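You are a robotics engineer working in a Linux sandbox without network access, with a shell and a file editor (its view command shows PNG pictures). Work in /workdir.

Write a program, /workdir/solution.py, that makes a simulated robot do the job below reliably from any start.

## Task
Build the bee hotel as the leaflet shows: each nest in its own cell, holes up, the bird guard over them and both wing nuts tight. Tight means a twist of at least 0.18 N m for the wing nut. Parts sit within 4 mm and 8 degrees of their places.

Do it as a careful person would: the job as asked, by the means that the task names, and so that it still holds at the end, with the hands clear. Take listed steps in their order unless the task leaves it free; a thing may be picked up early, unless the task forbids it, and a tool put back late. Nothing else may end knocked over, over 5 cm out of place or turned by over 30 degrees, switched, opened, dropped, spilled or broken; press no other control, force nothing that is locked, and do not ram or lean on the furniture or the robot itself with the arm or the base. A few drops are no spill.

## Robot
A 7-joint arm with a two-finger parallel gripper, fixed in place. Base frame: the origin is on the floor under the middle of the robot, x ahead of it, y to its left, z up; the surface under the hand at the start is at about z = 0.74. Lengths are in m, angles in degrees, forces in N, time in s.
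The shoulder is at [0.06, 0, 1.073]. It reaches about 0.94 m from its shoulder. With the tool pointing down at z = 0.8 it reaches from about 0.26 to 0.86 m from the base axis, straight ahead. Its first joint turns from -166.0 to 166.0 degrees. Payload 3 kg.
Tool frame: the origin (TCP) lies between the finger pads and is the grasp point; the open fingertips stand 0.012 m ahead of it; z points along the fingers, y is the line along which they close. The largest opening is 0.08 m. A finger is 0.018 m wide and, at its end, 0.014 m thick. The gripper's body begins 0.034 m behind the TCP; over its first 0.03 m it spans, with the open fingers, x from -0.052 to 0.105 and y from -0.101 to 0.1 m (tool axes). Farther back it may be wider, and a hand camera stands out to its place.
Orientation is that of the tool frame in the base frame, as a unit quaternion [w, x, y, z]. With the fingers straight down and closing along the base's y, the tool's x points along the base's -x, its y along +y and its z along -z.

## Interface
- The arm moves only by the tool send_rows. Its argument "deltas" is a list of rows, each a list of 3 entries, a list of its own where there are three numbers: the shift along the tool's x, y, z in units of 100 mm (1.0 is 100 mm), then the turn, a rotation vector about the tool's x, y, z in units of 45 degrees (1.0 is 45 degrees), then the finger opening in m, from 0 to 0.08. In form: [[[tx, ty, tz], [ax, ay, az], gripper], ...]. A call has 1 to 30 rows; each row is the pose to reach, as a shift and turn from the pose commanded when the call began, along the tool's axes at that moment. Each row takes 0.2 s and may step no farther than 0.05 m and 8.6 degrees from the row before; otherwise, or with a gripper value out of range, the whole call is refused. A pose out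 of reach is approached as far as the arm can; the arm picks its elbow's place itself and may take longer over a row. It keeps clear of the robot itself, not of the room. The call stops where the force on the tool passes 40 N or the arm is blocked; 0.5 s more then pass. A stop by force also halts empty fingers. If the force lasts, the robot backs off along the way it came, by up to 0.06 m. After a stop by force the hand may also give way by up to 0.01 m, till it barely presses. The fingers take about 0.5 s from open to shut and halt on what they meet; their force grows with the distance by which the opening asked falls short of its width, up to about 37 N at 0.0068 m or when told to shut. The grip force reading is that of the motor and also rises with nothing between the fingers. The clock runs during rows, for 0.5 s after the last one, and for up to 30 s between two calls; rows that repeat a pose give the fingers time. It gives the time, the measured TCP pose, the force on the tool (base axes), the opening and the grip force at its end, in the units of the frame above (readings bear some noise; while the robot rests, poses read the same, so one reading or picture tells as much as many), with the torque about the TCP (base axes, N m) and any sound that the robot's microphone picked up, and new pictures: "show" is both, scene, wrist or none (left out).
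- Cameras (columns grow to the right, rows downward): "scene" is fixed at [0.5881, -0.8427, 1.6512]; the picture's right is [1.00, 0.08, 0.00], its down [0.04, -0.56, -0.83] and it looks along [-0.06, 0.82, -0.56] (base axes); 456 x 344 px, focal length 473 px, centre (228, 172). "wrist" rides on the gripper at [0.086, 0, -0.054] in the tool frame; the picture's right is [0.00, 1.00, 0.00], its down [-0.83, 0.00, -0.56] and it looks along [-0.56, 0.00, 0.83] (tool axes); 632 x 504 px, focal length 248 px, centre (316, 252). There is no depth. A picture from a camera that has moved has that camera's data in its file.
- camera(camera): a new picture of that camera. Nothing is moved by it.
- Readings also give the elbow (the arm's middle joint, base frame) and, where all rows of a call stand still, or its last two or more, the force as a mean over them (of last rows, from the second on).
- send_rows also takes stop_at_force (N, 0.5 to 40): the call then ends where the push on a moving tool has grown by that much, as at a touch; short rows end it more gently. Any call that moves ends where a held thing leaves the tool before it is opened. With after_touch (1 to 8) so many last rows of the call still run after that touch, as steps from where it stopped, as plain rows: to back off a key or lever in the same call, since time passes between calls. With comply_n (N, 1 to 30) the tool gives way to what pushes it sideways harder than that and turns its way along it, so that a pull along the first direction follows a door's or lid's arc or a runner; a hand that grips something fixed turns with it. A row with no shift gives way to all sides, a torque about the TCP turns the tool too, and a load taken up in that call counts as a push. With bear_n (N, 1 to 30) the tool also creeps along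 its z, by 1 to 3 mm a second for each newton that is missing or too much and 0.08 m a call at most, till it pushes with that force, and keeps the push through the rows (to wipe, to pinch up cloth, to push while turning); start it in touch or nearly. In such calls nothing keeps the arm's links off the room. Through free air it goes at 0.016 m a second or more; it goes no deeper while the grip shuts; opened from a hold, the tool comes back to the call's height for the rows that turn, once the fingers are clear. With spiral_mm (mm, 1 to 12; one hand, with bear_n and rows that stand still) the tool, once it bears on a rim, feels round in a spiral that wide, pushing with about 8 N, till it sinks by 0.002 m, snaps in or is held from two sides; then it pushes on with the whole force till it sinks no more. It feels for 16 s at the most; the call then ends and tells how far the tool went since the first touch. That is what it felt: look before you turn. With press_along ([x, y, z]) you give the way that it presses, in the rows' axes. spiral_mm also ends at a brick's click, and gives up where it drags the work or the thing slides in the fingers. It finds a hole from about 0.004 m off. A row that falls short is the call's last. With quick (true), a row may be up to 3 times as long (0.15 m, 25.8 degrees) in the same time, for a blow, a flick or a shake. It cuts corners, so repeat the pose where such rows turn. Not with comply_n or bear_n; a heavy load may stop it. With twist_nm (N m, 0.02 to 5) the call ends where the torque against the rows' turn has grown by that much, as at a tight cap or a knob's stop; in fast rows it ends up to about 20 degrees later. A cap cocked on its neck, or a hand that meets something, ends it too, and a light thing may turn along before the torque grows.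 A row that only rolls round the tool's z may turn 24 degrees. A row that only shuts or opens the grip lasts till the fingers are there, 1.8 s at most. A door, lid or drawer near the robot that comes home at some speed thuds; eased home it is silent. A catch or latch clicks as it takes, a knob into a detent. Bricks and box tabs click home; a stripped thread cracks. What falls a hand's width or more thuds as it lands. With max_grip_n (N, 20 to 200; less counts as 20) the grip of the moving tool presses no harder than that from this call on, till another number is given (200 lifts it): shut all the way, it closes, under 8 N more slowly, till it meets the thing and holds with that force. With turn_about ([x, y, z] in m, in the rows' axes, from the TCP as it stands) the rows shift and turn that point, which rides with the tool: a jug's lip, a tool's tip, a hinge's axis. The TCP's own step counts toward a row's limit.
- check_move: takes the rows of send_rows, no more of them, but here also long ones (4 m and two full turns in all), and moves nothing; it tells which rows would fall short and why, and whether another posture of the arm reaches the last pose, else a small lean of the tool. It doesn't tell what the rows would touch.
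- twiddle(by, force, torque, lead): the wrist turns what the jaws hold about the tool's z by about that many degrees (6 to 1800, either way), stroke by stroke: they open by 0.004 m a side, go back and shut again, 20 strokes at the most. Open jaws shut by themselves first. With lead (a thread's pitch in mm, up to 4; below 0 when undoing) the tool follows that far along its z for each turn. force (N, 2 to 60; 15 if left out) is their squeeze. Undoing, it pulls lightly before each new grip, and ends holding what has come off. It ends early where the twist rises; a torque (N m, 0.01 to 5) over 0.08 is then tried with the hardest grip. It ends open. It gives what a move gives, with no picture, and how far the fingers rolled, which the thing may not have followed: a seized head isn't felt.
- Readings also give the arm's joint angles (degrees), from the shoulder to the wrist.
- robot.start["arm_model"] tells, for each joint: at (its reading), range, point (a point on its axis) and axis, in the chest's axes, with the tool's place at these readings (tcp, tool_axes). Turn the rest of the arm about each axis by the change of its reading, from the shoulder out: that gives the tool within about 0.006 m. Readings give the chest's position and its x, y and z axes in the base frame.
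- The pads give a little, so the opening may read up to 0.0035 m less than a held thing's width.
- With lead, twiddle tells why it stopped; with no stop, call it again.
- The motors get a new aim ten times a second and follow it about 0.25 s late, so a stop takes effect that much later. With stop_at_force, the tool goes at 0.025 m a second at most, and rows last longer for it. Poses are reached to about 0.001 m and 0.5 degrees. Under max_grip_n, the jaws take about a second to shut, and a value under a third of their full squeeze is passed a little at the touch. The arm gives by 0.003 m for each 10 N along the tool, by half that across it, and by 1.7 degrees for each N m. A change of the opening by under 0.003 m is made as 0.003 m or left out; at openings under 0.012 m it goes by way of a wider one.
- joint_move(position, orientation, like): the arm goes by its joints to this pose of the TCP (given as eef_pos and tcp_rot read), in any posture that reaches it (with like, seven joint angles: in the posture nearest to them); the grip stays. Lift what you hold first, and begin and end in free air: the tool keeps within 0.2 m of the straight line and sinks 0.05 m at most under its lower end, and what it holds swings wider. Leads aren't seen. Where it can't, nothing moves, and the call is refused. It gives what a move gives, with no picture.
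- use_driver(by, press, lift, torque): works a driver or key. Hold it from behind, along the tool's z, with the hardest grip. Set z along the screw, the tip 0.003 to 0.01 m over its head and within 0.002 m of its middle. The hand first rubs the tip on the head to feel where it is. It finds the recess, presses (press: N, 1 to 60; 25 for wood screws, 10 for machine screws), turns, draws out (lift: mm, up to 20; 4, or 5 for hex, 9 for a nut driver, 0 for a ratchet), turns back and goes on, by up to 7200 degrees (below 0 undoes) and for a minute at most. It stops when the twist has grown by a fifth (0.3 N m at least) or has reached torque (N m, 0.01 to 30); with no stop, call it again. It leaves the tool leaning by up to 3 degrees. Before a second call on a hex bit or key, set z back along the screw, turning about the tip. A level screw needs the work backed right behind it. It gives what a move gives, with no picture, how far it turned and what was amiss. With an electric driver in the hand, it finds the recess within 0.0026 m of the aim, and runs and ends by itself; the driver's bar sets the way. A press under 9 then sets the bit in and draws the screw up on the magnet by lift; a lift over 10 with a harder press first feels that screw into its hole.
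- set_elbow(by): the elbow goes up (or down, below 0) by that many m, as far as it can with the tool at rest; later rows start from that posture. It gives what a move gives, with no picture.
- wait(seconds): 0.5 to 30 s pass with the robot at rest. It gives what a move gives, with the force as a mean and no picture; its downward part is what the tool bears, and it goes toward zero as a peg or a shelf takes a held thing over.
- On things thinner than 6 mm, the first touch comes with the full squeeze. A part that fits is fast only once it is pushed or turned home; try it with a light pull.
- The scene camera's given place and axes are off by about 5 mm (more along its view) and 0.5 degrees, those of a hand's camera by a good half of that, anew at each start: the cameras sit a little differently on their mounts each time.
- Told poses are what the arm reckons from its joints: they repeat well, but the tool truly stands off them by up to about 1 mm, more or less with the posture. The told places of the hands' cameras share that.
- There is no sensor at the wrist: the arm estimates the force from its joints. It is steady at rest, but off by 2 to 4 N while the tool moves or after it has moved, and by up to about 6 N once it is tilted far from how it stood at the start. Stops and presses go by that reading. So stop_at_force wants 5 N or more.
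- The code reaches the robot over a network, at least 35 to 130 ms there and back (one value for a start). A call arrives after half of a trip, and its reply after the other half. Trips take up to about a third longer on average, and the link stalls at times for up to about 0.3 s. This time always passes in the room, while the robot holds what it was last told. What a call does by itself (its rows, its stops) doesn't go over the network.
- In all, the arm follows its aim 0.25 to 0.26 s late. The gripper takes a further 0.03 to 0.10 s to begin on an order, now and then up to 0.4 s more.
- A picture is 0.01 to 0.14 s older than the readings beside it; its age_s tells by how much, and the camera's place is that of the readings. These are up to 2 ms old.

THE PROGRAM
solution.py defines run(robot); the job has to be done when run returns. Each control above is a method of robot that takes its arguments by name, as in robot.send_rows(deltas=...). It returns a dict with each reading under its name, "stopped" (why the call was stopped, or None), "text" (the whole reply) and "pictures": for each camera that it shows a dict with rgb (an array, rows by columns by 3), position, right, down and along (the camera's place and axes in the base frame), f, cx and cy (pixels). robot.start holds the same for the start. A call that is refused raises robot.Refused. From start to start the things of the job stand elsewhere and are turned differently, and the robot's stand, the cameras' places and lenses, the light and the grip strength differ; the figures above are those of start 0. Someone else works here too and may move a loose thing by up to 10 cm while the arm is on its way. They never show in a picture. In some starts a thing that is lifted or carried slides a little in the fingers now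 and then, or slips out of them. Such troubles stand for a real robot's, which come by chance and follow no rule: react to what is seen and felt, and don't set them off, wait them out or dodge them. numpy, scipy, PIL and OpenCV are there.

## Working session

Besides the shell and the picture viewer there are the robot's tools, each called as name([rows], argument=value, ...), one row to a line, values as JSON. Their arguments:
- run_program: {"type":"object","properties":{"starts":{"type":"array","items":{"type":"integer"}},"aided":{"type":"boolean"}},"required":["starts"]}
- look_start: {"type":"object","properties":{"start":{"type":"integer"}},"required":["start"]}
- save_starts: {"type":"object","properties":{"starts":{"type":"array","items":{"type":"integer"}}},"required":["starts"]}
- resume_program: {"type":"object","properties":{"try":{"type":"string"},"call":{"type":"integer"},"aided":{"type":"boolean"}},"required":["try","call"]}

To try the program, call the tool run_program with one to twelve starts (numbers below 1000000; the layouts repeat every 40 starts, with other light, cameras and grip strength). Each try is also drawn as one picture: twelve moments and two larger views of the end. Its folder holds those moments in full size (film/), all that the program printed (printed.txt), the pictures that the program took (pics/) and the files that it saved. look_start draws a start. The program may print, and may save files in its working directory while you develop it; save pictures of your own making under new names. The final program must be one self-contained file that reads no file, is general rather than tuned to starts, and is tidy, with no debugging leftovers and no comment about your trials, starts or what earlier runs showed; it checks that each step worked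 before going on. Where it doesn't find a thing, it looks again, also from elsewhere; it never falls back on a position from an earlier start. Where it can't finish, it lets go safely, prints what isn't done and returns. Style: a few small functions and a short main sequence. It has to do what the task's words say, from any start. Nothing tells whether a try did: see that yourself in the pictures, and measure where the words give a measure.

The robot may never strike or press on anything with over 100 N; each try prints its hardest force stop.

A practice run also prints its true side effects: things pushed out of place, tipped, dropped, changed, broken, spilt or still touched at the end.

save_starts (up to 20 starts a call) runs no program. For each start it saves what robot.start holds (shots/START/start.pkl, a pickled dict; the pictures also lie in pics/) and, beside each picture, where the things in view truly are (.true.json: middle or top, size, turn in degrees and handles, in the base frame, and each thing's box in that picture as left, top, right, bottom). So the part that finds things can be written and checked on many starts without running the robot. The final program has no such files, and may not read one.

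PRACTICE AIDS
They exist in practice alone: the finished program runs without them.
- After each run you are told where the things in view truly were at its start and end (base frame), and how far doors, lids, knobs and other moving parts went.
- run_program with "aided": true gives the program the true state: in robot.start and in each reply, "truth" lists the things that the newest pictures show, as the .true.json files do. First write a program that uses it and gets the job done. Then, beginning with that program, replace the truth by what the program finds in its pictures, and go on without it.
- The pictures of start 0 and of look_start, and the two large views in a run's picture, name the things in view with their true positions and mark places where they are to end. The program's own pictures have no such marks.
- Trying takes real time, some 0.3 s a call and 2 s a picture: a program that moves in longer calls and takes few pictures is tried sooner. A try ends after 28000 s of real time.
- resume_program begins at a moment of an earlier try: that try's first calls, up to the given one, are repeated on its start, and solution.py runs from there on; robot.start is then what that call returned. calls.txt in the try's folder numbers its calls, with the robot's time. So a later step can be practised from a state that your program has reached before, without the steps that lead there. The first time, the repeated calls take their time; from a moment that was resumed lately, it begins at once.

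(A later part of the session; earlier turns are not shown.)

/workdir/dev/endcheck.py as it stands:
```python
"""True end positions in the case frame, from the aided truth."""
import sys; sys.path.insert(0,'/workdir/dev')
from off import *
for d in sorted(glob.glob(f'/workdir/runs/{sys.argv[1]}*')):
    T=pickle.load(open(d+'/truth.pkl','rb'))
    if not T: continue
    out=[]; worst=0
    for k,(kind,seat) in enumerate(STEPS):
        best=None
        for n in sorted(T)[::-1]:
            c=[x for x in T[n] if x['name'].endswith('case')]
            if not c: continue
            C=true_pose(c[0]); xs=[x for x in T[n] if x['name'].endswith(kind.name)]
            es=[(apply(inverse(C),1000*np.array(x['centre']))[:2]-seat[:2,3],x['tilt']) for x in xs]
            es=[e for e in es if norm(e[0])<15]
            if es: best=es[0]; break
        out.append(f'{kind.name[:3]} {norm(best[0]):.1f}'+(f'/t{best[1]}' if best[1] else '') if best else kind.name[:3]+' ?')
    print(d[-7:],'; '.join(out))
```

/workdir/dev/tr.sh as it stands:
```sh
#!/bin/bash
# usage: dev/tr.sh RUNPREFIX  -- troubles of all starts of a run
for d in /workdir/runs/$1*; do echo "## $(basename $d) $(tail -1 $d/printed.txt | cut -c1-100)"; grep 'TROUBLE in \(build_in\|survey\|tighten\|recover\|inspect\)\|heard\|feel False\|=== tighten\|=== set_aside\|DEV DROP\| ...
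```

run_program(starts=[49,50,72,73,74,75,76,77], aided=true)

```text
start 49: the program ran to its end; ended at 1024 s after 602 calls; force stops 0; side effects: none; picture: runs/047_start49/film.png
truly, at the start (base frame, m): bee hotel case middle [0.432, 0.471, 0.814], turned 40.0 degrees; long divider middle [0.535, 0.238, 0.79], turned -45.0 degrees; short divider middle [0.472, 0.214, 0.79], turned -45.0 degrees; spacer middle [0.479, 0.173, 0.774], turned 147.0 degrees; short divider middle [0.431, 0.173, 0.79], turned -45.0 degrees; spacer middle [0.612, 0.066, 0.759], turned -148.0 degrees; pale nest block middle [0.326, 0.31, 0.785], turned -80.0 degrees; reed bundle middle [0.222, 0.383, 0.785], turned -153.0 degrees; red nest block middle [0.222, 0.604, 0.785], turned -130.0 degrees; grey nest block middle [0.031, 0.73, 0.785], turned 26.0 degrees; brown nest block middle [0.143, 0.449, 0.785], turned 1.0 degrees; reed bundle middle [0.056, 0.618, 0.785], turned 59.0 degrees; nest log middle [0.342, 0.619, 0.785], turned -69.0 degrees; bird guard middle [0.698, 0.293, 0.748], turned -125.0 degrees; wing nut middle [0.582, 0.104, 0.772], turned -45.0 degrees; wing nut middle [0.541, 0.063, 0.772], turned -45.0 degrees
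truly, at the end (base frame, m): bee hotel case middle [0.432, 0.47, 0.814], turned 40.0 degrees; long divider middle [0.455, 0.443, 0.788], turned -140.0 degrees; short divider middle [0.477, 0.462, 0.788], turned -50.0 degrees; spacer middle [0.415, 0.49, 0.842], turned -173.0 degrees; short divider middle [0.433, 0.425, 0.788], turned -50.0 degrees; spacer middle [0.495, 0.396, 0.842], turned -156.0 degrees; pale nest block middle [0.391, 0.428, 0.798], turned -140.0 degrees; reed bundle middle [0.518, 0.457, 0.798], turned -173.0 degrees; red nest block middle [0.48, 0.503, 0.798], turned 130.0 degrees; grey nest block middle [0.429, 0.383, 0.798], turned 40.0 degrees; brown nest block middle [0.474, 0.421, 0.798], turned 40.0 degrees; reed bundle middle [0.435, 0.466, 0.798], turned 104.0 degrees; nest log middle [0.394, 0.513, 0.798], turned -79.0 degrees; bird guard middle [0.456, 0.443, 0.869], turned -140.0 degrees; wing nut middle [0.415, 0.49, 0.888], turned -166.0 degrees; wing nut middle [0.494, 0.397, 0.888], turned -174.0 degrees
The bee hotel is built and both wing nuts are tight.

start 50: the program ran to its end; ended at 1226 s after 701 calls; force stops 0; side effects: none; picture: runs/047_start50/film.png
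truly, at the start (base frame, m): bee hotel case middle [0.538, 0.53, 0.814], turned -53.0 degrees; long divider middle [0.641, 0.274, 0.79], turned -45.0 degrees; short divider middle [0.578, 0.25, 0.79], turned -45.0 degrees; spacer middle [0.39, 0.406, 0.759], turned 61.0 degrees; short divider middle [0.537, 0.209, 0.79], turned -45.0 degrees; spacer middle [0.622, 0.354, 0.759], turned -3.0 degrees; pale nest block middle [0.33, 0.618, 0.785], turned -148.0 degrees; reed bundle middle [0.239, 0.716, 0.785], turned 144.0 degrees; red nest block middle [0.345, 0.745, 0.785], turned -28.0 degrees; grey nest block middle [0.306, 0.474, 0.785], turned 104.0 degrees; brown nest block middle [0.472, 0.718, 0.785], turned 10.0 degrees; reed bundle middle [0.073, 0.754, 0.785], turned -74.0 degrees; nest log middle [0.231, 0.536, 0.785], turned 111.0 degrees; bird guard middle [0.737, 0.389, 0.748], turned -41.0 degrees; wing nut middle [0.688, 0.139, 0.772], turned -45.0 degrees; wing nut middle [0.647, 0.098, 0.772], turned -45.0 degrees
truly, at the end (base frame, m): bee hotel case middle [0.538, 0.53, 0.814], turned -53.0 degrees; pale nest block middle [0.499, 0.572, 0.798], turned -143.0 degrees; reed bundle middle [0.521, 0.445, 0.798], turned 103.0 degrees; red nest block middle [0.568, 0.479, 0.798], turned -53.0 degrees; grey nest block middle [0.452, 0.538, 0.798], turned 127.0 degrees; brown nest block middle [0.486, 0.492, 0.798], turned -143.0 degrees; reed bundle middle [0.533, 0.527, 0.798], turned -22.0 degrees; nest log middle [0.584, 0.564, 0.798], turned 68.0 degrees; bird guard middle [0.51, 0.508, 0.869], turned -53.0 degrees; wing nut middle [0.52, 0.2, 0.765], turned -3.0 degrees; wing nut middle [0.461, 0.472, 0.888], turned -83.0 degrees
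Not finished: the hand can't get at the wing nut. Not built in: wing nut.

start 72: the program ran to its end; ended at 775 s after 454 calls; force stops 0; side effects: none; picture: runs/047_start72/film.png
truly, at the start (base frame, m): bee hotel case middle [0.474, 0.403, 0.814], turned -45.0 degrees; long divider middle [0.608, 0.171, 0.79], turned -42.0 degrees; short divider middle [0.546, 0.143, 0.79], turned -42.0 degrees; spacer middle [0.334, 0.278, 0.759], turned -158.0 degrees; short divider middle [0.508, 0.099, 0.79], turned -42.0 degrees; spacer middle [0.808, 0.215, 0.759], turned 77.0 degrees; pale nest block middle [0.355, 0.526, 0.785], turned -114.0 degrees; reed bundle middle [0.126, 0.52, 0.785], turned -102.0 degrees; red nest block middle [0.264, 0.604, 0.785], turned -53.0 degrees; grey nest block middle [0.257, 0.806, 0.785], turned -10.0 degrees; brown nest block middle [0.427, 0.602, 0.785], turned 123.0 degrees; reed bundle middle [0.225, 0.408, 0.785], turned -143.0 degrees; nest log middle [0.347, 0.67, 0.785], turned 29.0 degrees; bird guard middle [0.73, 0.3, 0.748], turned 130.0 degrees; wing nut middle [0.663, 0.039, 0.772], turned -42.0 degrees; wing nut middle [0.625, -0.004, 0.772], turned -42.0 degrees
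truly, at the end (base frame, m): bee hotel case middle [0.474, 0.403, 0.814], turned -47.0 degrees; long divider middle [0.449, 0.379, 0.788], turned -47.0 degrees; short divider middle [0.469, 0.357, 0.788], turned -137.0 degrees; short divider middle [0.429, 0.4, 0.788], turned -137.0 degrees; pale nest block middle [0.43, 0.44, 0.798], turned -137.0 degrees; reed bundle middle [0.471, 0.398, 0.798], turned -44.0 degrees; red nest block middle [0.51, 0.355, 0.798], turned -47.0 degrees; grey nest block middle [0.389, 0.401, 0.798], turned 43.0 degrees; brown nest block middle [0.427, 0.359, 0.798], turned 43.0 degrees; reed bundle middle [0.467, 0.317, 0.798], turned 169.0 degrees; nest log middle [0.517, 0.443, 0.798], turned -3.0 degrees; bird guard middle [0.449, 0.378, 0.869], turned 133.0 degrees; wing nut middle [0.493, 0.42, 0.888], turned -101.0 degrees; wing nut middle [0.404, 0.337, 0.888], turned 5.0 degrees; leaflet middle [0.704, 0.606, 0.873], turned -46.0 degrees; divider board middle [0.59, 0.104, 0.754], turned -42.0 degrees
The bee hotel is built and both wing nuts are tight.

start 73: the program ran to its end; ended at 922 s after 557 calls; force stops 0; side effects: none; picture: runs/047_start73/film.png
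truly, at the start (base frame, m): bee hotel case middle [0.39, 0.512, 0.814], turned 136.0 degrees; long divider middle [0.486, 0.271, 0.79], turned -45.0 degrees; short divider middle [0.422, 0.246, 0.79], turned -45.0 degrees; spacer middle [0.395, 0.235, 0.774], turned 139.0 degrees; short divider middle [0.381, 0.205, 0.79], turned -45.0 degrees; spacer middle [0.653, 0.404, 0.762], turned -1.0 degrees; pale nest block middle [0.095, 0.635, 0.785], turned 163.0 degrees; reed bundle middle [0.269, 0.758, 0.785], turned 93.0 degrees; red nest block middle [0.121, 0.462, 0.785], turned 53.0 degrees; grey nest block middle [0.152, 0.774, 0.785], turned -127.0 degrees; brown nest block middle [0.178, 0.675, 0.785], turned -115.0 degrees; reed bundle middle [0.038, 0.755, 0.785], turned 93.0 degrees; nest log middle [0.296, 0.372, 0.785], turned 150.0 degrees; bird guard middle [0.683, 0.41, 0.748], turned -137.0 degrees; wing nut middle [0.533, 0.137, 0.772], turned -45.0 degrees; wing nut middle [0.492, 0.095, 0.772], turned -45.0 degrees
truly, at the end (base frame, m): bee hotel case middle [0.39, 0.512, 0.814], turned 136.0 degrees; long divider middle [0.415, 0.537, 0.788], turned -44.0 degrees; short divider middle [0.394, 0.557, 0.788], turned -134.0 degrees; spacer middle [0.373, 0.493, 0.842], turned 172.0 degrees; short divider middle [0.436, 0.517, 0.788], turned -134.0 degrees; pale nest block middle [0.437, 0.475, 0.798], turned 136.0 degrees; reed bundle middle [0.393, 0.597, 0.798], turned 79.0 degrees; red nest block middle [0.354, 0.556, 0.798], turned 46.0 degrees; grey nest block middle [0.477, 0.517, 0.798], turned -133.0 degrees; brown nest block middle [0.435, 0.558, 0.798], turned -43.0 degrees; reed bundle middle [0.395, 0.516, 0.798], turned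 35.0 degrees; nest log middle [0.35, 0.469, 0.798], turned 121.0 degrees; bird guard middle [0.415, 0.538, 0.869], turned 136.0 degrees; wing nut middle [0.457, 0.582, 0.888], turned -51.0 degrees; wing nut middle [0.373, 0.493, 0.888], turned -88.0 degrees; leaflet middle [0.537, 0.727, 0.873], turned -40.0 degrees
The bee hotel is built and both wing nuts are tight.

start 74: the program ran to its end; ended at 760 s after 453 calls; force stops 0; side effects: none; picture: runs/047_start74/film.png
truly, at the start (base frame, m): bee hotel case middle [0.415, 0.351, 0.814], turned -35.0 degrees; long divider middle [0.585, 0.103, 0.79], turned -45.0 degrees; short divider middle [0.522, 0.079, 0.79], turned -45.0 degrees; spacer middle [0.583, 0.305, 0.759], turned -4.0 degrees; short divider middle [0.481, 0.038, 0.79], turned -45.0 degrees; spacer middle [0.649, 0.22, 0.762], turned 169.0 degrees; pale nest block middle [0.303, 0.206, 0.785], turned -27.0 degrees; reed bundle middle [0.199, 0.583, 0.785], turned -138.0 degrees; red nest block middle [0.323, 0.658, 0.785], turned -120.0 degrees; grey nest block middle [0.145, 0.496, 0.785], turned 96.0 degrees; brown nest block middle [0.2, 0.693, 0.785], turned 30.0 degrees; reed bundle middle [0.498, 0.515, 0.785], turned -133.0 degrees; nest log middle [0.22, 0.424, 0.785], turned 18.0 degrees; bird guard middle [0.713, 0.194, 0.748], turned -52.0 degrees; wing nut middle [0.633, -0.031, 0.772], turned -45.0 degrees; wing nut middle [0.592, -0.072, 0.772], turned -45.0 degrees
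truly, at the end (base frame, m): bee hotel case middle [0.414, 0.35, 0.814], turned -35.0 degrees; long divider middle [0.394, 0.321, 0.788], turned -35.0 degrees; short divider middle [0.419, 0.305, 0.788], turned -125.0 degrees; spacer middle [0.359, 0.271, 0.842], turned -56.0 degrees; short divider middle [0.371, 0.338, 0.788], turned -125.0 degrees; pale nest block middle [0.363, 0.378, 0.798], turned 56.0 degrees; reed bundle middle [0.413, 0.345, 0.798], turned -55.0 degrees; red nest block middle [0.459, 0.312, 0.798], turned -125.0 degrees; grey nest block middle [0.33, 0.329, 0.798], turned 54.0 degrees; brown nest block middle [0.377, 0.297, 0.798], turned -35.0 degrees; reed bundle middle [0.426, 0.263, 0.798], turned -138.0 degrees; nest log middle [0.447, 0.397, 0.798], turned -7.0 degrees; bird guard middle [0.395, 0.321, 0.869], turned -35.0 degrees; wing nut middle [0.359, 0.271, 0.888], turned 116.0 degrees; wing nut middle [0.429, 0.371, 0.888], turned 112.0 degrees; leaflet middle [0.679, 0.555, 0.873], turned -45.0 degrees
The bee hotel is built and both wing nuts are tight.

start 75: the program ran to its end; ended at 852 s after 485 calls; force stops 0; side effects: none; picture: runs/047_start75/film.png
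truly, at the start (base frame, m): bee hotel case middle [0.447, 0.559, 0.814], turned -46.0 degrees; long divider middle [0.547, 0.282, 0.79], turned -43.0 degrees; short divider middle [0.484, 0.257, 0.79], turned -43.0 degrees; spacer middle [0.663, 0.069, 0.759], turned 163.0 degrees; short divider middle [0.444, 0.214, 0.79], turned -43.0 degrees; spacer middle [0.567, 0.346, 0.759], turned -161.0 degrees; pale nest block middle [0.24, 0.433, 0.785], turned 118.0 degrees; reed bundle middle [0.156, 0.52, 0.785], turned 3.0 degrees; red nest block middle [0.269, 0.604, 0.785], turned 50.0 degrees; grey nest block middle [0.341, 0.794, 0.785], turned -52.0 degrees; brown nest block middle [0.333, 0.679, 0.785], turned 161.0 degrees; reed bundle middle [0.216, 0.778, 0.785], turned -128.0 degrees; nest log middle [0.175, 0.702, 0.785], turned -76.0 degrees; bird guard middle [0.803, 0.368, 0.748], turned -142.0 degrees; wing nut middle [0.598, 0.15, 0.772], turned -43.0 degrees; wing nut middle [0.558, 0.107, 0.772], turned -43.0 degrees
truly, at the end (base frame, m): bee hotel case middle [0.447, 0.559, 0.814], turned -46.0 degrees; long divider middle [0.422, 0.534, 0.788], turned -46.0 degrees; short divider middle [0.402, 0.555, 0.788], turned -136.0 degrees; spacer middle [0.466, 0.577, 0.842], turned -138.0 degrees; short divider middle [0.442, 0.514, 0.788], turned -136.0 degrees; spacer middle [0.379, 0.491, 0.842], turned -145.0 degrees; pale nest block middle [0.402, 0.596, 0.798], turned 135.0 degrees; reed bundle middle [0.444, 0.555, 0.798], turned 92.0 degrees; red nest block middle [0.484, 0.514, 0.798], turned 134.0 degrees; grey nest block middle [0.362, 0.555, 0.798], turned 45.0 degrees; brown nest block middle [0.402, 0.515, 0.798], turned 44.0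 degrees; reed bundle middle [0.442, 0.472, 0.798], turned -158.0 degrees; nest log middle [0.489, 0.598, 0.798], turned -130.0 degrees; bird guard middle [0.422, 0.535, 0.869], turned 134.0 degrees; wing nut middle [0.378, 0.491, 0.888], turned -74.0 degrees; wing nut middle [0.466, 0.577, 0.888], turned -77.0 degrees
The bee hotel is built and both wing nuts are tight.

start 76: the program ran to its end; ended at 772 s after 453 calls; force stops 0; side effects: none; picture: runs/047_start76/film.png
truly, at the start (base frame, m): bee hotel case middle [0.394, 0.487, 0.814], turned -39.0 degrees; long divider middle [0.555, 0.202, 0.79], turned -45.0 degrees; short divider middle [0.491, 0.178, 0.79], turned -45.0 degrees; short divider middle [0.451, 0.137, 0.79], turned -45.0 degrees; spacer middle [0.634, 0.119, 0.774], turned -178.0 degrees; pale nest block middle [0.261, 0.726, 0.785], turned 114.0 degrees; reed bundle middle [0.071, 0.542, 0.785], turned 85.0 degrees; red nest block middle [0.176, 0.61, 0.785], turned -42.0 degrees; grey nest block middle [0.016, 0.748, 0.785], turned 3.0 degrees; brown nest block middle [0.119, 0.706, 0.785], turned 103.0 degrees; reed bundle middle [0.319, 0.275, 0.785], turned 128.0 degrees; nest log middle [0.191, 0.447, 0.785], turned -105.0 degrees; bird guard middle [0.663, 0.333, 0.748], turned -53.0 degrees; wing nut middle [0.602, 0.068, 0.772], turned -45.0 degrees; wing nut middle [0.561, 0.027, 0.772], turned -45.0 degrees
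truly, at the end (base frame, m): bee hotel case middle [0.393, 0.487, 0.814], turned -39.0 degrees; long divider middle [0.371, 0.459, 0.788], turned -40.0 degrees; short divider middle [0.394, 0.441, 0.788], turned -129.0 degrees; spacer middle [0.332, 0.412, 0.842], turned -108.0 degrees; short divider middle [0.349, 0.478, 0.788], turned -129.0 degrees; pale nest block middle [0.346, 0.518, 0.798], turned 141.0 degrees; reed bundle middle [0.389, 0.483, 0.798], turned 150.0 degrees; red nest block middle [0.435, 0.445, 0.798], turned -39.0 degrees; grey nest block middle [0.308, 0.474, 0.798], turned -40.0 degrees; brown nest block middle [0.353, 0.436, 0.798], turned 51.0 degrees; reed bundle middle [0.398, 0.399, 0.798], turned 134.0 degrees; nest log middle [0.429, 0.531, 0.798], turned -149.0 degrees; bird guard middle [0.371, 0.459, 0.869], turned -40.0 degrees; wing nut middle [0.332, 0.412, 0.888], turned -77.0 degrees; wing nut middle [0.41, 0.506, 0.888], turned -76.0 degrees; leaflet middle [0.615, 0.676, 0.873], turned -42.0 degrees
The bee hotel is built and both wing nuts are tight.

start 77: the program ran to its end; ended at 591 s after 316 calls; force stops 0; side effects: none; picture: runs/047_start77/film.png
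truly, at the start (base frame, m): bee hotel case middle [0.466, 0.394, 0.814], turned -126.0 degrees; long divider middle [0.564, 0.132, 0.79], turned -46.0 degrees; short divider middle [0.5, 0.109, 0.79], turned -46.0 degrees; spacer middle [0.628, 0.273, 0.762], turned -69.0 degrees; short divider middle [0.458, 0.069, 0.79], turned -46.0 degrees; spacer middle [0.605, 0.247, 0.75], turned 24.0 degrees; pale nest block middle [0.356, 0.222, 0.785], turned 179.0 degrees; reed bundle middle [0.196, 0.451, 0.785], turned -164.0 degrees; red nest block middle [0.215, 0.609, 0.785], turned 32.0 degrees; grey nest block middle [0.184, 0.744, 0.785], turned 7.0 degrees; brown nest block middle [0.344, 0.557, 0.785], turned 156.0 degrees; reed bundle middle [0.109, 0.404, 0.785], turned -45.0 degrees; nest log middle [0.052, 0.6, 0.785], turned -97.0 degrees; bird guard middle [0.678, 0.217, 0.748], turned -60.0 degrees; wing nut middle [0.608, -0.003, 0.772], turned -46.0 degrees; wing nut middle [0.567, -0.043, 0.772], turned -46.0 degrees
truly, at the end (base frame, m): bee hotel case middle [0.466, 0.394, 0.814], turned -126.0 degrees; long divider middle [0.437, 0.415, 0.788], turned -126.0 degrees; short divider middle [0.454, 0.439, 0.788], turned -36.0 degrees; spacer middle [0.388, 0.45, 0.842], turned -59.0 degrees; short divider middle [0.42, 0.392, 0.788], turned -36.0 degrees; spacer middle [0.49, 0.387, 0.842], turned -3.0 degrees; pale nest block middle [0.356, 0.222, 0.785], turned 179.0 degrees; reed bundle middle [0.196, 0.451, 0.785], turned -164.0 degrees; red nest block middle [0.215, 0.609, 0.785], turned 32.0 degrees; grey nest block middle [0.184, 0.744, 0.785], turned 7.0 degrees; brown nest block middle [0.344, 0.557, 0.785], turned 156.0 degrees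; reed bundle middle [0.109, 0.404, 0.785], turned -45.0 degrees; nest log middle [0.052, 0.6, 0.785], turned -97.0 degrees; bird guard middle [0.678, 0.217, 0.748], turned -60.0 degrees; wing nut middle [0.608, -0.003, 0.772], turned -46.0 degrees; wing nut middle [0.566, -0.043, 0.772], turned -46.0 degrees
RuntimeError: dev: gave up on spacer
```

```bash
cd /workdir; dev/tr.sh 047 110 24; python dev/endcheck.py 047
```

```text
## 047_start49 The bee hotel is built and both wing nuts are tight.
[146] feel False left [ 0.31 0.49 108.67] |[155] feel False left [ 0.29 -0.22 108.2 ] |[162] feel False left [ 0. 0.1 104.17] |[169] feel False left [-0.38 1.41 70.6 ] |[176] feel False left [-0.95 0.29 70.31] |[184] feel False left [ -0. 0.27 107.83] |[185]  the reed bundle does not go in|[190] feel False left [-1.99 -0.74 76.2 ] |[192] put down |[198] lost ['reed bundle'] |[209]  the reed bundle is not where it was|[234] feel False left [ 0.05 -0.15 2.06] |[298]  a part slipped out of the fingers|[316]  the grey is not where it was|[346] aside grey True fallen True |[371] aside grey True fallen False |[444] feel False left [0.38 0.11 6.66] |[514] tighten True z=136.1 t=860.6 |[533] feel False left [0.61 1.19 5.12] |[602] tighten True z=135.7 t=1024.4 |
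## 047_start50 Not finished: the hand can't get at the wing nut. Not built in: wing nut.
[67]  the fingers missed the short divider|[162] feel False left [-0.27 -0.23 1.57] |[290] feel False left [ 0.26 -0.17 4.15] |[291] feel False left [ 0. -0.1 6.5] |[293] heard: thud|[295]  the wing nut is not where it was put|[303] lost ['wing nut'] (11.7s)|[325] feel False left [-0.76 -0.07 6.23] |[393] tighten True z=135.8 t=677.9 |[400] feel False left [ 0.32 -0.83 1.93] |[401] feel False left [ 0.42 -1.23 3.93] |[402]  the fingers missed the wing nut|[430] aside wing nut True fallen False |[455] aside wing nut True fallen True |[477] aside wing nut True fallen False |[492]  a part slipped out of the fingers|[501] aside wing nut False fallen True |[517]  the hand can't get at the wing nut|[526] lost ['wing nut'] |[554] aside wing nut True fallen True |[574] aside wing nut True fallen False |[590] heard: thud ; stopped in row 4: the held thing left the tool; is now the measured one|[590]  a part slipped out of the fingers|[620] aside wing nut True fallen True |
## 047_start72 The bee hotel is built and both wing nuts are tight.
[272] feel False left [-0.79 0.72 5.21] |[342] tighten True z=133.5 t=577.5 |[358] feel False left [-0.29 0.47 5.21] |[454] tighten True z=135.5 t=775.1 |
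## 047_start73 The bee hotel is built and both wing nuts are tight.
[49]  a part slipped out of the fingers|[195] heard: thud ; stopped in row 8: the held thing left the tool; is now the measured one|[195]  a part slipped out of the fingers|[221] heard: thud ; stopped in row 10: the held thing left the tool; is now the measured one|[221]  a part slipped out of the fingers|[255] aside red True fallen False |[259]  the red is not where it was|[344]  the bird guard is not where it was|[386] feel False left [-0.83 -0.02 5.2 ] |[461] tighten True z=135.0 t=749.9 |[477] feel False left [-1.36 0.22 5.39] |[557] tighten True z=134.9 t=922.4 |
## 047_start74 The bee hotel is built and both wing nuts are tight.
[139]  a part slipped out of the fingers|[293] feel False left [-1.02 0.68 5.05] |[362] tighten True z=134.2 t=593.4 |[379] feel False left [-0.52 1.23 5.62] |[453] tighten True z=135.0 t=760.1 |
## 047_start75 The bee hotel is built and both wing nuts are tight.
[156]  the pale is not where it was|[187] aside pale True fallen False |[294] aside bird guard True fallen False |[328] feel False left [-0.72 0.29 5.75] |[401] tighten True z=134.9 t=692.0 |[417] feel False left [-0.43 0.37 5.86] |[485] tighten True z=135.1 t=852.3 |
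## 047_start76 The bee hotel is built and both wing nuts are tight.
[272] feel False left [-0.29 0.15 6.02] |[358] tighten True z=135.0 t=592.9 |[374] feel False left [-0.2 0.56 5.81] |[453] tighten True z=133.9 t=771.5 |
## 047_start77 RuntimeError: dev: gave up on spacer
[51]  a part slipped out of the fingers|[129] feel False left [-0.64 -0.1 68.14] |[136] feel False left [ 0.49 0.03 67.76] |[143] feel False left [ 0.48 -0.15 67.39] |[150] feel False left [-0.36 0.77 67.32] |[157] feel False left [-0.5 0.19 67.3 ] |[164] feel False left [-1.25 -0.22 66.88] |[165]  the spacer does not go in|[168] feel False left [ 0.05 0.08 162.7 ] |[170] put down |[176] lost ['spacer'] (11.5s)|[183] lost ['spacer'] (12.3s)|[206] lost ['spacer'] (14.2s)|[229] lost ['spacer'] (9.1s)|[245]  the spacer is nowhere to be seen|[254] lost ['spacer'] |[261] lost ['spacer'] (11.9s)|[284] lost ['spacer'] (12.6s)|[307] lost ['spacer'] (8.7s)| if _miss[0]>1: raise RuntimeError('dev: gave up on '+t.kind.name)|RuntimeError: dev: gave up on spacer|
start49 lon 0.3; sho 0.5; sho 1.2; spa 1.0; spa 0.6; nes 1.6; ree 1.4; pal 0.4; red 0.8; bro 1.6; gre 0.4; ree 1.0; bir 1.3
start50 lon 0.4; sho 0.7; sho 0.9; spa 1.0; spa 0.7; nes 1.0; ree 0.9; pal 1.1; red 0.9; bro 0.9; gre 0.6; ree 0.5; bir 0.7
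start72 lon 1.2; sho 0.7; sho 1.3; spa 0.6; spa 0.5; nes 0.6; ree 1.8; pal 1.3; red 1.7; bro 0.1; gre 1.7; ree 0.6; bir 0.9
start73 lon 0.8; sho 0.6; sho 0.7; spa 0.7; spa 0.5; nes 1.4; ree 0.8; pal 0.4; red 1.3; bro 0.7; gre 0.5; ree 1.6; bir 0.8
start74 lon 0.3; sho 1.2; sho 1.7; spa 0.3; spa 0.3; nes 0.7; ree 1.8; pal 0.2; red 1.3; bro 0.3; gre 1.6; ree 1.7; bir 1.3
start75 lon 0.6; sho 0.7; sho 0.6; spa 1.7; spa 0.6; nes 1.6; ree 1.7; pal 0.3; red 1.3; bro 1.4; gre 1.9; ree 1.2; bir 0.8
start76 lon 0.6; sho 0.9; sho 0.4; spa 0.3; spa 0.9; nes 1.3; ree 1.4; pal 2.2; red 1.1; bro 1.1; gre 0.8; ree 1.5; bir 0.6
start77 lon 0.4; sho 0.8; sho 0.7; spa 0.7; spa 8.7; nes ?; ree ?; pal ?; red ?; bro ?; gre ?; ree ?; bir ?
```

```bash
cd /workdir; awk '/^\[(11[0-9]|12[0-9]|13[0-6]|16[0-9]|17[0-6])\]/' runs/047_start77/log.txt | grep -v "pose off" | grep -v "fit [^s]" | cut -c1-200 | head -70; grep "find spacer" runs/047_start77/log.txt | head -3
```

```text
[110]   feel True left [ 0. -0.  0.] 
[111]   grip 19.6 gap 19.6 f 0.0 
[113]    fit spacer  0.73 [ 0.11 -0.47  0.15  0.06 -0.09 -0.  ] [113]
[113]    fit spacer  0.69 [ 1.01 -0.56 -1.2  -0.08 -0.16 -0.  ] [113]
[113] === build_in spacer True t=202.1 
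[113]  plan spacer [600.31  23.36 760.39  29.92   2.13  94.07] g [ 9.89  0.   29.  ] w 13 goal [570.49  41.54 822.5 ] up 1.0 
[115]    fit spacer  0.54 [-1.88 -0.05  0.    0.   -0.   -4.97] [115]
[117]   feel True left [-0. -0.  0.] 
[118]    fit spacer  0.63 [ 0.15 -2.95 -0.   -0.    0.    1.96] [118]
[118]    fit spacer  0.52 [ 0.01 -0.1  -0.   -0.    0.   -0.05] [118, 115]
[120]   feel True left [-0. -0.  0.] 
[121]   grip 0 gap 11.1 f 37.2 
[125]    TRUE held spacer err(tool) [-1.8   0.66  3.77] tilt 1 believed 0.0
[125]    fit spacer hand 0.49 [ 0.57  0.2   1.4  -0.11 -0.06 -0.05] [125]
[125]    fit spacer hand 0.75 [-0.85  0.27  3.6  -0.89  5.96 -0.62] [125]
[125]    fit spacer hand 0.77 [-0.84  0.24  3.58 -0.62  5.76 -0.3 ] [125]
[127]    TRUE held spacer err(tool) [-2.02 -0.28  0.09] tilt 6 believed 0.0
[127]    fit spacer hand 0.72 [-0.04 -0.03 -0.07  0.13  0.02  0.15] [127]
[127]    fit spacer hand 0.75 [ 0.09 -0.   -0.2   0.15 -0.06  0.21] [127]
[128]   lined up rise 1 [582.16  42.1  923.36 -25.17  47.78  26.78] in case [   0.    61.    82.5    0.    -0.  -165. ] 
[129]   CALL send_rows {'stop_at_force': 8.0} | eef_pos: [0.4913, 0.3902, 0.9235] ; ft_force: [-1.3, 0.2, 1.0] ; opening: 0.0111 ; j: [49.1, 51.0, 0.0, 65.4, -18.4, 114.8, -19.6] ; stopped in row 2: t
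[129]   feel False left [-0.64 -0.1  68.14] 
[132]    TRUE held spacer err(tool) [-2.19 -0.11  0.1 ] tilt 6 believed 0.0
[132]    fit spacer hand 0.78 [ 0.03  0.03  0.05 -0.09  0.07 -0.1 ] [132]
[132]    fit spacer hand 0.77 [-0.08  0.01  0.15 -0.18  0.1  -0.21] [132]
[134]    TRUE held spacer err(tool) [-2.45 -0.42 -0.  ] tilt 6 believed 0.0
[134]    fit spacer hand 0.71 [-0.01 -0.03 -0.03 -0.09 -0.01 -0.13] [134]
[134]    fit spacer hand 0.72 [ 0.37 -0.01 -0.45 -0.04  0.02 -0.08] [134]
[135]   lined up rise 1 [582.04  42.11 923.54 -25.29  47.62  26.61] in case [   0.    61.    82.5    0.    -0.  -165. ] 
[136]   CALL send_rows {'stop_at_force': 8.0} | eef_pos: [0.4923, 0.3903, 0.9233] ; ft_force: [-0.7, 0.2, 0.6] ; opening: 0.0111 ; j: [49.0, 51.1, 0.1, 65.1, -18.5, 114.9, -19.6] ; stopped in row 2: t
[136]   feel False left [ 0.49  0.03 67.76] 
[160]    TRUE held spacer err(tool) [-1.67 -0.07 -0.05] tilt 6 believed 0.0
[160]    fit spacer hand 0.74 [ 0.12 -0.08 -0.19  0.05  0.04  0.  ] [160]
[160]    fit spacer hand 0.73 [-0.07 -0.09 -0.01 -0.05 -0.09 -0.26] [160]
[162]    TRUE held spacer err(tool) [-1.05 -0.4  -0.69] tilt 6 believed 0.0
[162]    fit spacer hand 0.76 [ 0.16  0.03 -0.27  0.    0.02  0.03] [162]
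[162]    fit spacer hand 0.74 [ 0.47  0.04 -0.53 -0.07  0.2   0.06] [162]
[163]   lined up rise 1 [583.23  42.13 924.22 -25.36  47.15  26.38] in case [  -1.    61.    82.5    0.    -0.  -165. ] 
[164]   CALL send_rows {'stop_at_force': 8.0} | eef_pos: [0.4913, 0.391, 0.9231] ; ft_force: [-1.3, 0.3, 0.2] ; opening: 0.0111 ; j: [48.7, 50.7, 0.6, 65.7, -18.4, 114.4, -18.6] ; stopped in row 2: th
[164]   feel False left [-1.25 -0.22 66.88] 
[165]  TROUBLE in build_in : the spacer does not go in
[166]   grip 0 gap 11.1 f 37.0 
[168]   CALL send_rows {'stop_at_force': 8.0} | eef_pos: [0.4926, 0.3913, 0.9232] ; ft_force: [-1.5, 0.2, 1.5] ; opening: 0.0111 ; j: [48.8, 50.7, 0.6, 65.7, -19.0, 114.1, -18.6] ; stopped in row 6: t
[168]   feel False left [  0.05   0.08 162.7 ] 
[169]   grip 19.1 gap 19.1 f 0.1 
[170]   put down 
[172]    TRUE off spacer [  2.     7.32 -67.4 ] at [0.49, 0.387, 0.842] tilt 0
[174]    TRUE off spacer [  2.     7.32 -67.4 ] at [0.49, 0.387, 0.842] tilt 0
[176]    TRUE off spacer [  2.     7.32 -67.4 ] at [0.49, 0.387, 0.842] tilt 0
[176]    fit spacer  0.25 [-4.49 -3.46 -1.33  0.    0.    0.02] [172, 174, 176]
[176]   find spacer None [(0.26, 0.5, 0.72), (0.26, 0.5, 0.72), (0.26, 0.5, 0.72)]
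[176]   reviewed [492.55 391.22 924.22] lost ['spacer'] (11.5s)
[176] === recovered (12.3s)
[24]   find spacer (array([629., 273., 763.]), np.float64(1.0)) [(0.28, 0.61, 0.68), (0.21, 0.49, 0.65), (0.08, 0.24, 0.59)]
[24]   find spacer (array([607., 248., 750.]), np.float64(0.0)) [(0.17, 0.48, 0.6), (0.11, 0.44, 0.5), (0.1, 0.5, 0.45)]
[176]   find spacer None [(0.26, 0.5, 0.72), (0.26, 0.5, 0.72), (0.26, 0.5, 0.72)]
```

```bash
cd /workdir; awk '/^\[(13[0-9]|14[0-9]|15[0-9]|16[0-9])\]/' runs/047_start49/log.txt | grep -v "pose off" | grep -v CALL| cut -c1-200 | head -60
```

```text
[131]    fit nest log  0.67 [-0.25  0.92 -1.95 -0.29  0.05  0.  ] [131]
[131]    fit nest log  0.72 [-0.71  1.31 -1.61  0.25  0.37  0.  ] [131]
[131] === build_in nest log True t=220.8 
[131]  plan reed bundle [617.78  90.1  825.    -0.     0.    44.9 ] g [-0.  0. 85.] w 50 goal [598.97  50.95 752.5 ] up 1.0 
[133]    fit reed bundle  0.77 [-1.55  0.56  0.   -0.   -0.    0.  ] [133]
[135]    fit reed bundle  0.73 [-0.56  0.43  0.   -0.   -0.   -0.  ] [135]
[135]    fit reed bundle  0.67 [ 0.2  -0.21  0.   -0.   -0.   -0.  ] [135, 133]
[137]   feel True left [0. 0. 0.] 
[138]   grip 0 gap 46.7 f 28.2 
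[142]    TRUE held reed bundle err(tool) [ 2.75  1.32 -0.06] tilt 1 believed 0.0
[142]    fit reed bundle hand 0.76 [-0.22  0.03 -1.19 -0.44  0.49 -0.  ] [142]
[142]    fit reed bundle hand 0.70 [-0.92  0.25 -1.58 -0.26  1.18 -0.02] [142]
[142]    fit case  0.97 [ 0.08 -0.13  0.   -0.    0.    0.14] [142]
[144]    TRUE held reed bundle err(tool) [2.87 0.   1.26] tilt 1 believed 0.0
[144]    fit reed bundle hand 0.67 [-0.63  0.1  -0.43  0.09  0.64 -0.01] [144]
[144]    fit reed bundle hand 0.70 [-0.82  0.16 -0.37  0.14  0.78 -0.02] [144]
[144]    fit reed bundle hand 0.70 [-0.82  0.17 -0.38  0.14  0.78 -0.02] [144]
[144]    fit case  0.97 [ 0.05 -0.09  0.   -0.    0.    0.01] [144]
[145]   lined up rise 1 [598.66  50.99 977.03  -0.    -0.   -70.86] in case [  0.   29.   12.5   0.    0.  -60. ] 
[146]   feel False left [  0.31   0.49 108.67] 
[149]    TRUE held reed bundle err(tool) [3.83 0.02 2.04] tilt 1 believed 0.0
[149]    fit reed bundle hand 0.72 [ 0.54 -0.07 -0.06 -0.14  0.78 -0.  ] [149]
[149]    fit reed bundle hand 0.65 [ 0.08 -0.03 -0.63 -0.11  1.3   0.01] [149]
[149]    fit case  0.95 [ 0.16 -0.03  0.   -0.    0.   -0.01] [149]
[151]    TRUE held reed bundle err(tool) [2.33 0.28 1.38] tilt 1 believed 0.0
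[151]    fit reed bundle hand 0.68 [-0.76  0.12 -0.43  0.06  0.67 -0.01] [151]
[151]    fit reed bundle hand 0.70 [-0.48  0.06 -0.82  0.03  0.53 -0.  ] [151]
[151]    fit reed bundle hand 0.66 [-0.96  0.12 -0.22  0.05  0.83 -0.02] [151]
[151]    fit case  0.96 [-0.16 -0.12  0.   -0.    0.   -0.01] [151]
[153]    TRUE held reed bundle err(tool) [2.87 0.48 2.23] tilt 1 believed 0.0
[153]    fit reed bundle hand 0.70 [-0.35  0.17  0.03  0.07  0.14 -0.01] [153]
[153]    fit reed bundle hand 0.69 [-0.26  0.11 -0.13  0.02  0.1  -0.02] [153]
[153]    fit reed bundle hand 0.71 [-0.49  0.24  0.18  0.14  0.21 -0.05] [153]
[153]    fit case  0.96 [ 0.19  0.2   0.   -0.    0.    0.03] [153]
[154]   lined up rise 1 [598.81  51.05 977.4   -0.     0.   -85.92] in case [  0.   29.   12.5   0.    0.  -75. ] 
[155]   feel False left [  0.29  -0.22 108.2 ] 
[158]    TRUE held reed bundle err(tool) [3.13 0.3  1.39] tilt 1 believed 0.0
[158]    fit reed bundle hand 0.72 [-0.17 -0.01 -0.39 -0.04  0.42  0.  ] [158]
[158]    fit reed bundle hand 0.68 [-0.14 -0.05 -0.44 -0.08  0.43  0.01] [158]
[158]    fit case  0.98 [-0.15 -0.09  0.   -0.   -0.   -0.02] [158]
[160]    TRUE held reed bundle err(tool) [3.45 0.36 1.14] tilt 1 believed 0.0
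[160]    fit reed bundle hand 0.74 [-0.07 -0.05 -0.37 -0.02  0.05  0.  ] [160]
[160]    fit reed bundle hand 0.73 [-0.05 -0.05 -0.39 -0.02  0.04  0.01] [160]
[160]    fit case  0.97 [ 0.1   0.06  0.   -0.    0.    0.01] [160]
[161]   lined up rise 5 [598.99  51.17 977.63  -0.     0.   -86.04] in case [ -0.   30.   12.5   0.    0.  -75. ] 
[162]   feel False left [  0.     0.1  104.17] 
[165]    TRUE held reed bundle err(tool) [1.08 1.13 0.86] tilt 2 believed 0.0
[165]    fit reed bundle hand 0.75 [ 0.23 -0.11 -1.1   0.12 -0.54  0.  ] [165]
[165]    fit reed bundle hand 0.73 [ 0.79 -0.25 -1.56  0.   -0.94  0.03] [165]
[165]    fit case  0.91 [-0.35  0.08  0.   -0.    0.   -0.  ] [165]
[167]    TRUE held reed bundle err(tool) [1.39 1.28 1.3 ] tilt 2 believed 0.0
[167]    fit reed bundle hand 0.71 [ 0.18 -0.02 -0.78 -0.01 -0.15  0.  ] [167]
[167]    fit reed bundle hand 0.74 [ 0.45 -0.17 -0.93 -0.16 -0.32  0.02] [167]
[167]    fit case  0.98 [ 0.18 -0.03 -0.   -0.   -0.   -0.01] [167]
[168]   lined up rise 1 [598.03  50.76 950.1    0.    -0.    34.35] in case [ 0.  28.  12.5 -0.   0.  45. ] 
[169]   feel False left [-0.38  1.41 70.6 ] 
```

```bash
cd /workdir; awk '/^\[(27[0-9]|28[0-9]|29[0-9]|30[0-3])\]/' runs/047_start50/log.txt | grep -v "pose off" | cut -c1-260 | head -60
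```

```text
[271]    fit bird guard  0.91 [ 0.4  -0.01  0.13 -0.22 -0.14 -0.35] [271]
[271] === build_in bird guard True t=442.3 
[271]  plan wing nut [643.51  12.48 775.1    0.     0.   122.64] g [ 0.   0.  15.5] w 17 goal [619.34  49.62 882.  ] up 1.0 
[273]    fit wing nut  0.86 [ 0.66  0.21 -0.   -0.   -0.   -0.11] [273]
[275]   feel True left [0. 0. 0.] 
[276]    fit wing nut  0.83 [ 0.68  0.07 -0.2   0.   -0.   -0.16] [276]
[276]    fit wing nut  0.82 [-0.71 -0.01  0.69 -0.   -0.    0.07] [276, 273]
[278]   feel True left [0. 0. 0.] 
[279]   grip 0 gap 16.0 f 29.3 
[282]    TRUE held wing nut err(tool) [0.02 0.27 0.07] tilt 0 believed 0.0
[282]    fit wing nut hand 0.49 [0.05 0.13 0.62 0.08 0.08 0.12] [282]
[282]    fit wing nut hand 0.54 [-1.1   0.15  1.39  0.49 -0.23  0.23] [282]
[282]    fit wing nut hand 0.51 [-1.23  0.09  1.5   0.39 -0.4   0.48] [282]
[282]    fit case  0.77 [ 0.09 -0.04 -0.    0.    0.    0.04] [282]
[284]    TRUE held wing nut err(tool) [ 0.66 -0.56 -1.  ] tilt 0 believed 0.0
[284]    fit wing nut hand 0.52 [-0.23  0.04  0.21  0.06  0.06  0.07] [284]
[284]    fit wing nut hand 0.63 [ 0.47  0.72 -0.53  1.27  2.23 -1.43] [284]
[284]    fit wing nut hand 0.58 [-1.37  0.16  0.96  0.78  0.05 -0.16] [284]
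[284]    fit case  0.73 [-0.39  0.05  0.    0.   -0.   -0.06] [284]
[286]    TRUE held wing nut err(tool) [-0.15 -0.96 -0.57] tilt 2 believed 0.0
[286]    fit wing nut hand 0.50 [-0.04  0.04 -0.04  0.19  0.01 -0.23] [286]
[286]    fit wing nut hand 0.66 [-2.   -0.29  1.39  0.94 -2.25 -1.21] [286]
[286]    fit wing nut hand 0.62 [-2.06 -0.23  1.42  1.08 -2.15 -0.88] [286]
[286]    fit case  0.68 [ 0.16 -0.22 -0.    0.   -0.   -0.04] [286]
[288]    TRUE held wing nut err(tool) [ 2.13 -0.11 -1.58] tilt 2 believed 0.0
[288]    fit wing nut hand 0.60 [-0.18  0.07  0.13  0.17  0.11 -0.18] [288]
[288]    fit wing nut hand 0.65 [-0.45  0.02  0.3   0.46  0.27 -0.43] [288]
[288]    fit wing nut hand 0.67 [-0.54 -0.03  0.36  0.34  0.27 -0.55] [288]
[288]    fit case  0.70 [-0.05  0.28 -0.    0.    0.    0.  ] [288]
[289]   lined up rise 1 [619.7   49.48 911.25   0.     0.    74.93] in case [  0. -61. 142.   0.   0. 180.] 
[290]   CALL send_rows {'stop_at_force': 8.0} | eef_pos: [0.4629, 0.4709, 0.9044] ; ft_force: [-1.3, -1.2, 0.2] ; opening: 0.0157 ; j: [35.0, 24.9, 15.3, 111.4, -9.1, 44.9, -69.1] ; stopped in row 3: the force on the tool changed by as much as was asked;  now 
[290]   feel False left [ 0.26 -0.17  4.15] 
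[291]   CALL send_rows {'stop_at_force': 8.0} | eef_pos: [0.4629, 0.4708, 0.9039] ; ft_force: [0.1, -0.8, -0.6] ; opening: 0.0151 ; j: [35.0, 25.0, 15.3, 111.3, -9.1, 44.9, -69.1] ; stopped in row 2: the force on the tool changed by as much as was asked;  now 
[291]   feel False left [ 0.  -0.1  6.5] 
[293]   CALL send_rows {} | eef_pos: [0.4622, 0.4716, 0.9042] ; ft_force: [-0.5, -0.4, -0.2] ; mean force: [-0.47, -0.39, -0.11] ; opening: 0.023 ; j: [57.7, 24.4, -8.6, 111.3, 4.8, 44.9, 81.6] ; heard: thud
[293]   grip 23.1 gap 23.0 f 0.0 
[295]    TRUE off wing nut [ -87.17  -76.03 -145.  ] at [0.374, 0.396, 0.748] tilt 90
[295]    fit wing nut  0.43 [-0.12 -0.62  4.45 -0.25 -0.15 -1.7 ] [295]
[295]    fit wing nut  0.44 [ 2.49 -0.67  2.04 -0.49  0.08 -1.32] [295]
[295]  TROUBLE in build_in : the wing nut is not where it was put
[296]   grip 31.0 gap 31.1 f 0.0 
[299]    TRUE off wing nut [ -87.17  -76.03 -145.  ] at [0.374, 0.396, 0.748] tilt 90
[301]    TRUE off wing nut [ -87.17  -76.03 -145.  ] at [0.374, 0.396, 0.748] tilt 90
[303]    TRUE off wing nut [ -87.17  -76.03 -145.  ] at [0.374, 0.396, 0.748] tilt 90
[303]    fit case  0.76 [ 0.28 -0.32 -0.   -0.   -0.    0.07] [299, 301, 303]
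[303]    fit wing nut  0.34 [ 0.99 -6.36  0.88 -0.   -0.    2.11] [299, 301, 303]
[303]    fit wing nut  0.39 [ 6.82 -0.47  0.71  0.    0.    0.74] [299, 301, 303]
[303]    fit wing nut  0.36 [ 0.1  -5.14  0.26 -0.   -0.    6.79] [299, 301, 303]
[303]    fit wing nut  0.38 [ 4.71 -4.8   0.54  0.   -0.    1.36] [299, 301, 303]
[303]    fit wing nut  0.35 [ 2.14 -6.11  0.45 -0.   -0.    8.68] [299, 301, 303]
[303]    fit wing nut  0.34 [ 0.99 -6.36  0.88 -0.   -0.    2.11] [299, 301, 303]
[303]    fit wing nut  0.33 [-0.36 -6.28  0.36 -0.    0.   -3.21] [299, 301, 303]
[303]    fit wing nut  0.40 [ 0.89 -4.72 -1.74 -0.   -0.    5.94] [299, 301, 303]
[303]    fit wing nut  0.38 [-2.67 -5.28 -0.79  0.   -0.    8.7 ] [299, 301, 303]
[303]    fit wing nut  0.32 [-3.31 -2.88 -2.03 -0.   -0.    2.08] [299, 301, 303]
[303]   find wing nut None [(0.22, 0.5, 0.66), (0.2, 0.5, 0.64), (0.2, 0.5, 0.64)]
[303]   reviewed [462.48 471.62 977.17] lost ['wing nut'] (11.7s)
[303] === recovered (11.7s)
```

```bash
cd /workdir; awk '/^\[([4-7][0-9][0-9])\]/' runs/047_start50/log.txt | grep -E "plan wing|find wing|TROUBLE in build|=== set|TRUE|grip 0|lined|feel False" | grep -v NONE| awk '!/TRUE off/ || $0!=p {print} {p=$0}' | sed 's/np.float64//; s/array//' | cut -c1-165 | awk '{k=$0; sub(/^\[[0-9]+\]/,"",k); if (k!=q) print; q=k}' | head -90
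```

```text
[400]   feel False left [ 0.32 -0.83  1.93] 
[401]   feel False left [ 0.42 -1.23  3.93] 
[402]   grip 0 gap 9.2 f 29.5 
[402]  TROUBLE in build_in : the fingers missed the wing nut
[406]    TRUE off wing nut [16.02 -0.8  -0.48] at [0.39, 0.395, 0.748] tilt 90
[410]   find wing nut (([390., 395., 748.]), (-0.1)) [(0.34, 0.5, 0.82), (0.33, 0.5, 0.81), (0.33, 0.5, 0.81)]
[410]  plan wing nut [511.36  49.97 758.9   12.78 -15.74  25.98] g [-3.25 10.05 14.44] w 39 goal [580.03  71.46 744.3 ] up 0.9 
[419]   grip 0 gap 37.5 f 28.7 
[424]    TRUE held wing nut err(tool) [ 1.12  1.95 -0.86] tilt 30 believed 30.0
[426]    TRUE held wing nut err(tool) [ 1.28  2.24 -0.83] tilt 30 believed 30.0
[427]   lined up rise 31 [583.29  71.31 792.83  45.     0.54 -89.31] in case [-192.91 -186.31    4.3    27.63  -14.43  -53.85] 
[430] === set_aside wing nut True fallen False 
[432]    TRUE off wing nut [ 28.77 -14.61  -3.  ] at [0.268, 0.537, 0.748] tilt 90
[436]   find wing nut (([268., 536., 748.]), (-0.0)) [(0.35, 0.5, 0.83), (0.34, 0.5, 0.83), (0.34, 0.5, 0.83)]
[436]  plan wing nut [574.25  69.17 753.97   0.81  -0.88  10.92] g [-1.77 -5.14  7.44] w 17 goal [505.37  28.04 775.3 ] up -0.0 
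[445]   grip 0 gap 15.7 f 28.9 
[449]    TRUE held wing nut err(tool) [ 0.17  0.71 -0.74] tilt 90 believed 89.9
[451]    TRUE held wing nut err(tool) [-0.17  0.51 -0.57] tilt 90 believed 90.0
[452]   lined up rise 5 [509.2   27.23 785.33  -3.04  13.42  16.74] in case [ 214.   -166.47   35.3   -72.88   63.35  -63.35] 
[455] === set_aside wing nut True fallen True 
[455]  plan wing nut [509.99  26.43 782.22  14.21   4.82 108.73] g [-0.    6.92 15.  ] w 39 goal [580.03  71.46 744.3 ] up 0.9 
[464]   grip 0 gap 38.6 f 29.0 
[469]    TRUE held wing nut err(tool) [ 0.49  0.12 -2.75] tilt 29 believed 29.8
[471]    TRUE held wing nut err(tool) [ 1.92  0.01 -0.09] tilt 30 believed 29.7
[473]    TRUE held wing nut err(tool) [ 2.09  0.33 -0.69] tilt 31 believed 30.3
[474]   lined up rise 19 [579.98  71.89 779.16  42.87   0.07 -90.21] in case [-192.91 -186.31    4.3    27.63  -14.43  -53.85] 
[477] === set_aside wing nut True fallen False 
[479]    TRUE off wing nut [ 8.77 -2.61  0.  ] at [0.248, 0.549, 0.751] tilt 0
[483]  plan wing nut [579.52  71.06 754.41  -0.    -0.     1.03] g [ 0.   0.  15.5] w 17 goal [738.71  47.6  882.  ] up 1.0 
[491]   grip 0 gap 16.0 f 29.1 
[492]  TROUBLE in build_in : a part slipped out of the fingers
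[493]   grip 0 gap 0.0 f 21.3 
[497]    TRUE off wing nut [-35.61  11.49 -42.1 ] at [0.212, 0.56, 0.748] tilt 123
[501]   find wing nut (([212., 559., 747.]), (-0.6)) [(0.31, 0.5, 0.79), (0.31, 0.5, 0.79), (0.31, 0.5, 0.78)]
[501] === set_aside wing nut False fallen True 
[517]   find wing nut None [(0.01, 0.18, 0.28), (0.01, 0.18, 0.24), (0.01, 0.17, 0.22)]
[517]  TROUBLE in build_in : the hand can't get at the wing nut
[533]  plan wing nut [581.5   75.05 754.52  -3.61  -0.4  -94.87] g [-0.3   7.18 10.33] w 39 goal [503.65  28.17 775.3 ] up -0.0 
[543]   grip 0 gap 36.1 f 29.6 
[548]    TRUE held wing nut err(tool) [ 2.04 -1.62 -1.19] tilt 90 believed 89.7
[550]    TRUE held wing nut err(tool) [ 2.32 -1.33 -1.48] tilt 90 believed 89.9
[551]   lined up rise 1 [506.5   27.04 788.48 -28.5   -9.37 108.21] in case [ 212.62 -168.     35.3    65.26   75.2    75.2 ] 
[554] === set_aside wing nut True fallen True 
[554]  plan wing nut [508.26  26.55 782.22  14.21   4.81 108.7 ] g [-0.    6.92 15.  ] w 39 goal [580.03  71.46 744.3 ] up 0.9 
[563]   grip 0 gap 38.6 f 29.0 
[568]    TRUE held wing nut err(tool) [ 0.16  0.34 -2.15] tilt 28 believed 29.9
[570]    TRUE held wing nut err(tool) [ 0.97 -0.1  -0.76] tilt 31 believed 30.1
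[571]   lined up rise 17 [579.89  71.89 777.19  42.09  -0.28 -91.35] in case [-192.91 -186.31    4.3    27.63  -14.43  -53.85] 
[574] === set_aside wing nut True fallen False 
[580]  plan wing nut [579.92  71.55 754.66   0.    -0.     3.76] g [-0.   0.  15.5] w 17 goal [738.71  47.6  882.  ] up 1.0 
[588]   grip 0 gap 16.0 f 29.3 
[590]  TROUBLE in build_in : a part slipped out of the fingers
[591]   grip 0 gap 0.0 f 21.3 
[595]    TRUE off wing nut [ -87.1    43.38 -118.  ] at [0.182, 0.599, 0.748] tilt 123
[599]   find wing nut (([182., 597., 747.]), (-0.6)) [(0.32, 0.5, 0.8), (0.32, 0.5, 0.8), (0.32, 0.5, 0.8)]
[599]  plan wing nut [611.17  78.7  754.99  -3.49   1.56 -92.82] g [-0.01  7.83  9.75] w 39 goal [503.65  28.17 775.3 ] up -0.0 
[609]   grip 0 gap 36.1 f 29.2 
[614]    TRUE held wing nut err(tool) [ 1.41 -1.48 -0.37] tilt 90 believed 89.6
[616]    TRUE held wing nut err(tool) [ 1.69 -2.09 -0.4 ] tilt 90 believed 89.7
[617]   lined up rise 1 [506.59  27.12 789.13 -28.51  -9.34 108.13] in case [ 212.62 -168.     35.3    65.26   75.2    75.2 ] 
[620] === set_aside wing nut True fallen True 
[620]  plan wing nut [508.26  26.55 780.3    0.     0.   108.7 ] g [-0.  5. 15.] w 39 goal [583.9   71.62 744.3 ] up 0.9 
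[622]  TROUBLE in build_in : the wing nut is not where it was
[631]  plan wing nut [509.23  26.34 783.4   22.06   1.42  85.41] g [-0.54  9.92 13.8 ] w 39 goal [580.03  71.46 744.3 ] up 0.9 
[640]   grip 0 gap 38.6 f 28.9 
[641]  TROUBLE in build_in : a part slipped out of the fingers
[642]   grip 0 gap 0.0 f 22.3 
[647]    TRUE off wing nut [  5.21 -29.71 -51.42] at [0.52, 0.2, 0.765] tilt 81
[651]   find wing nut (([520., 200., 765.]), (0.1)) [(0.28, 0.5, 0.75), (0.28, 0.5, 0.75), (0.28, 0.5, 0.75)]
[651] === set_aside wing nut False fallen True 
[667]   find wing nut None [(0.07, 0.32, 0.46), (0.06, 0.34, 0.41), (0.05, 0.34, 0.38)]
[667]  TROUBLE in build_in : the hand can't get at the wing nut
[683] === set_aside wing nut False fallen True 
[699]   find wing nut None [(0.06, 0.31, 0.44), (0.05, 0.32, 0.38), (0.05, 0.32, 0.38)]
[699]  TROUBLE in build_in : the hand can't get at the wing nut
```

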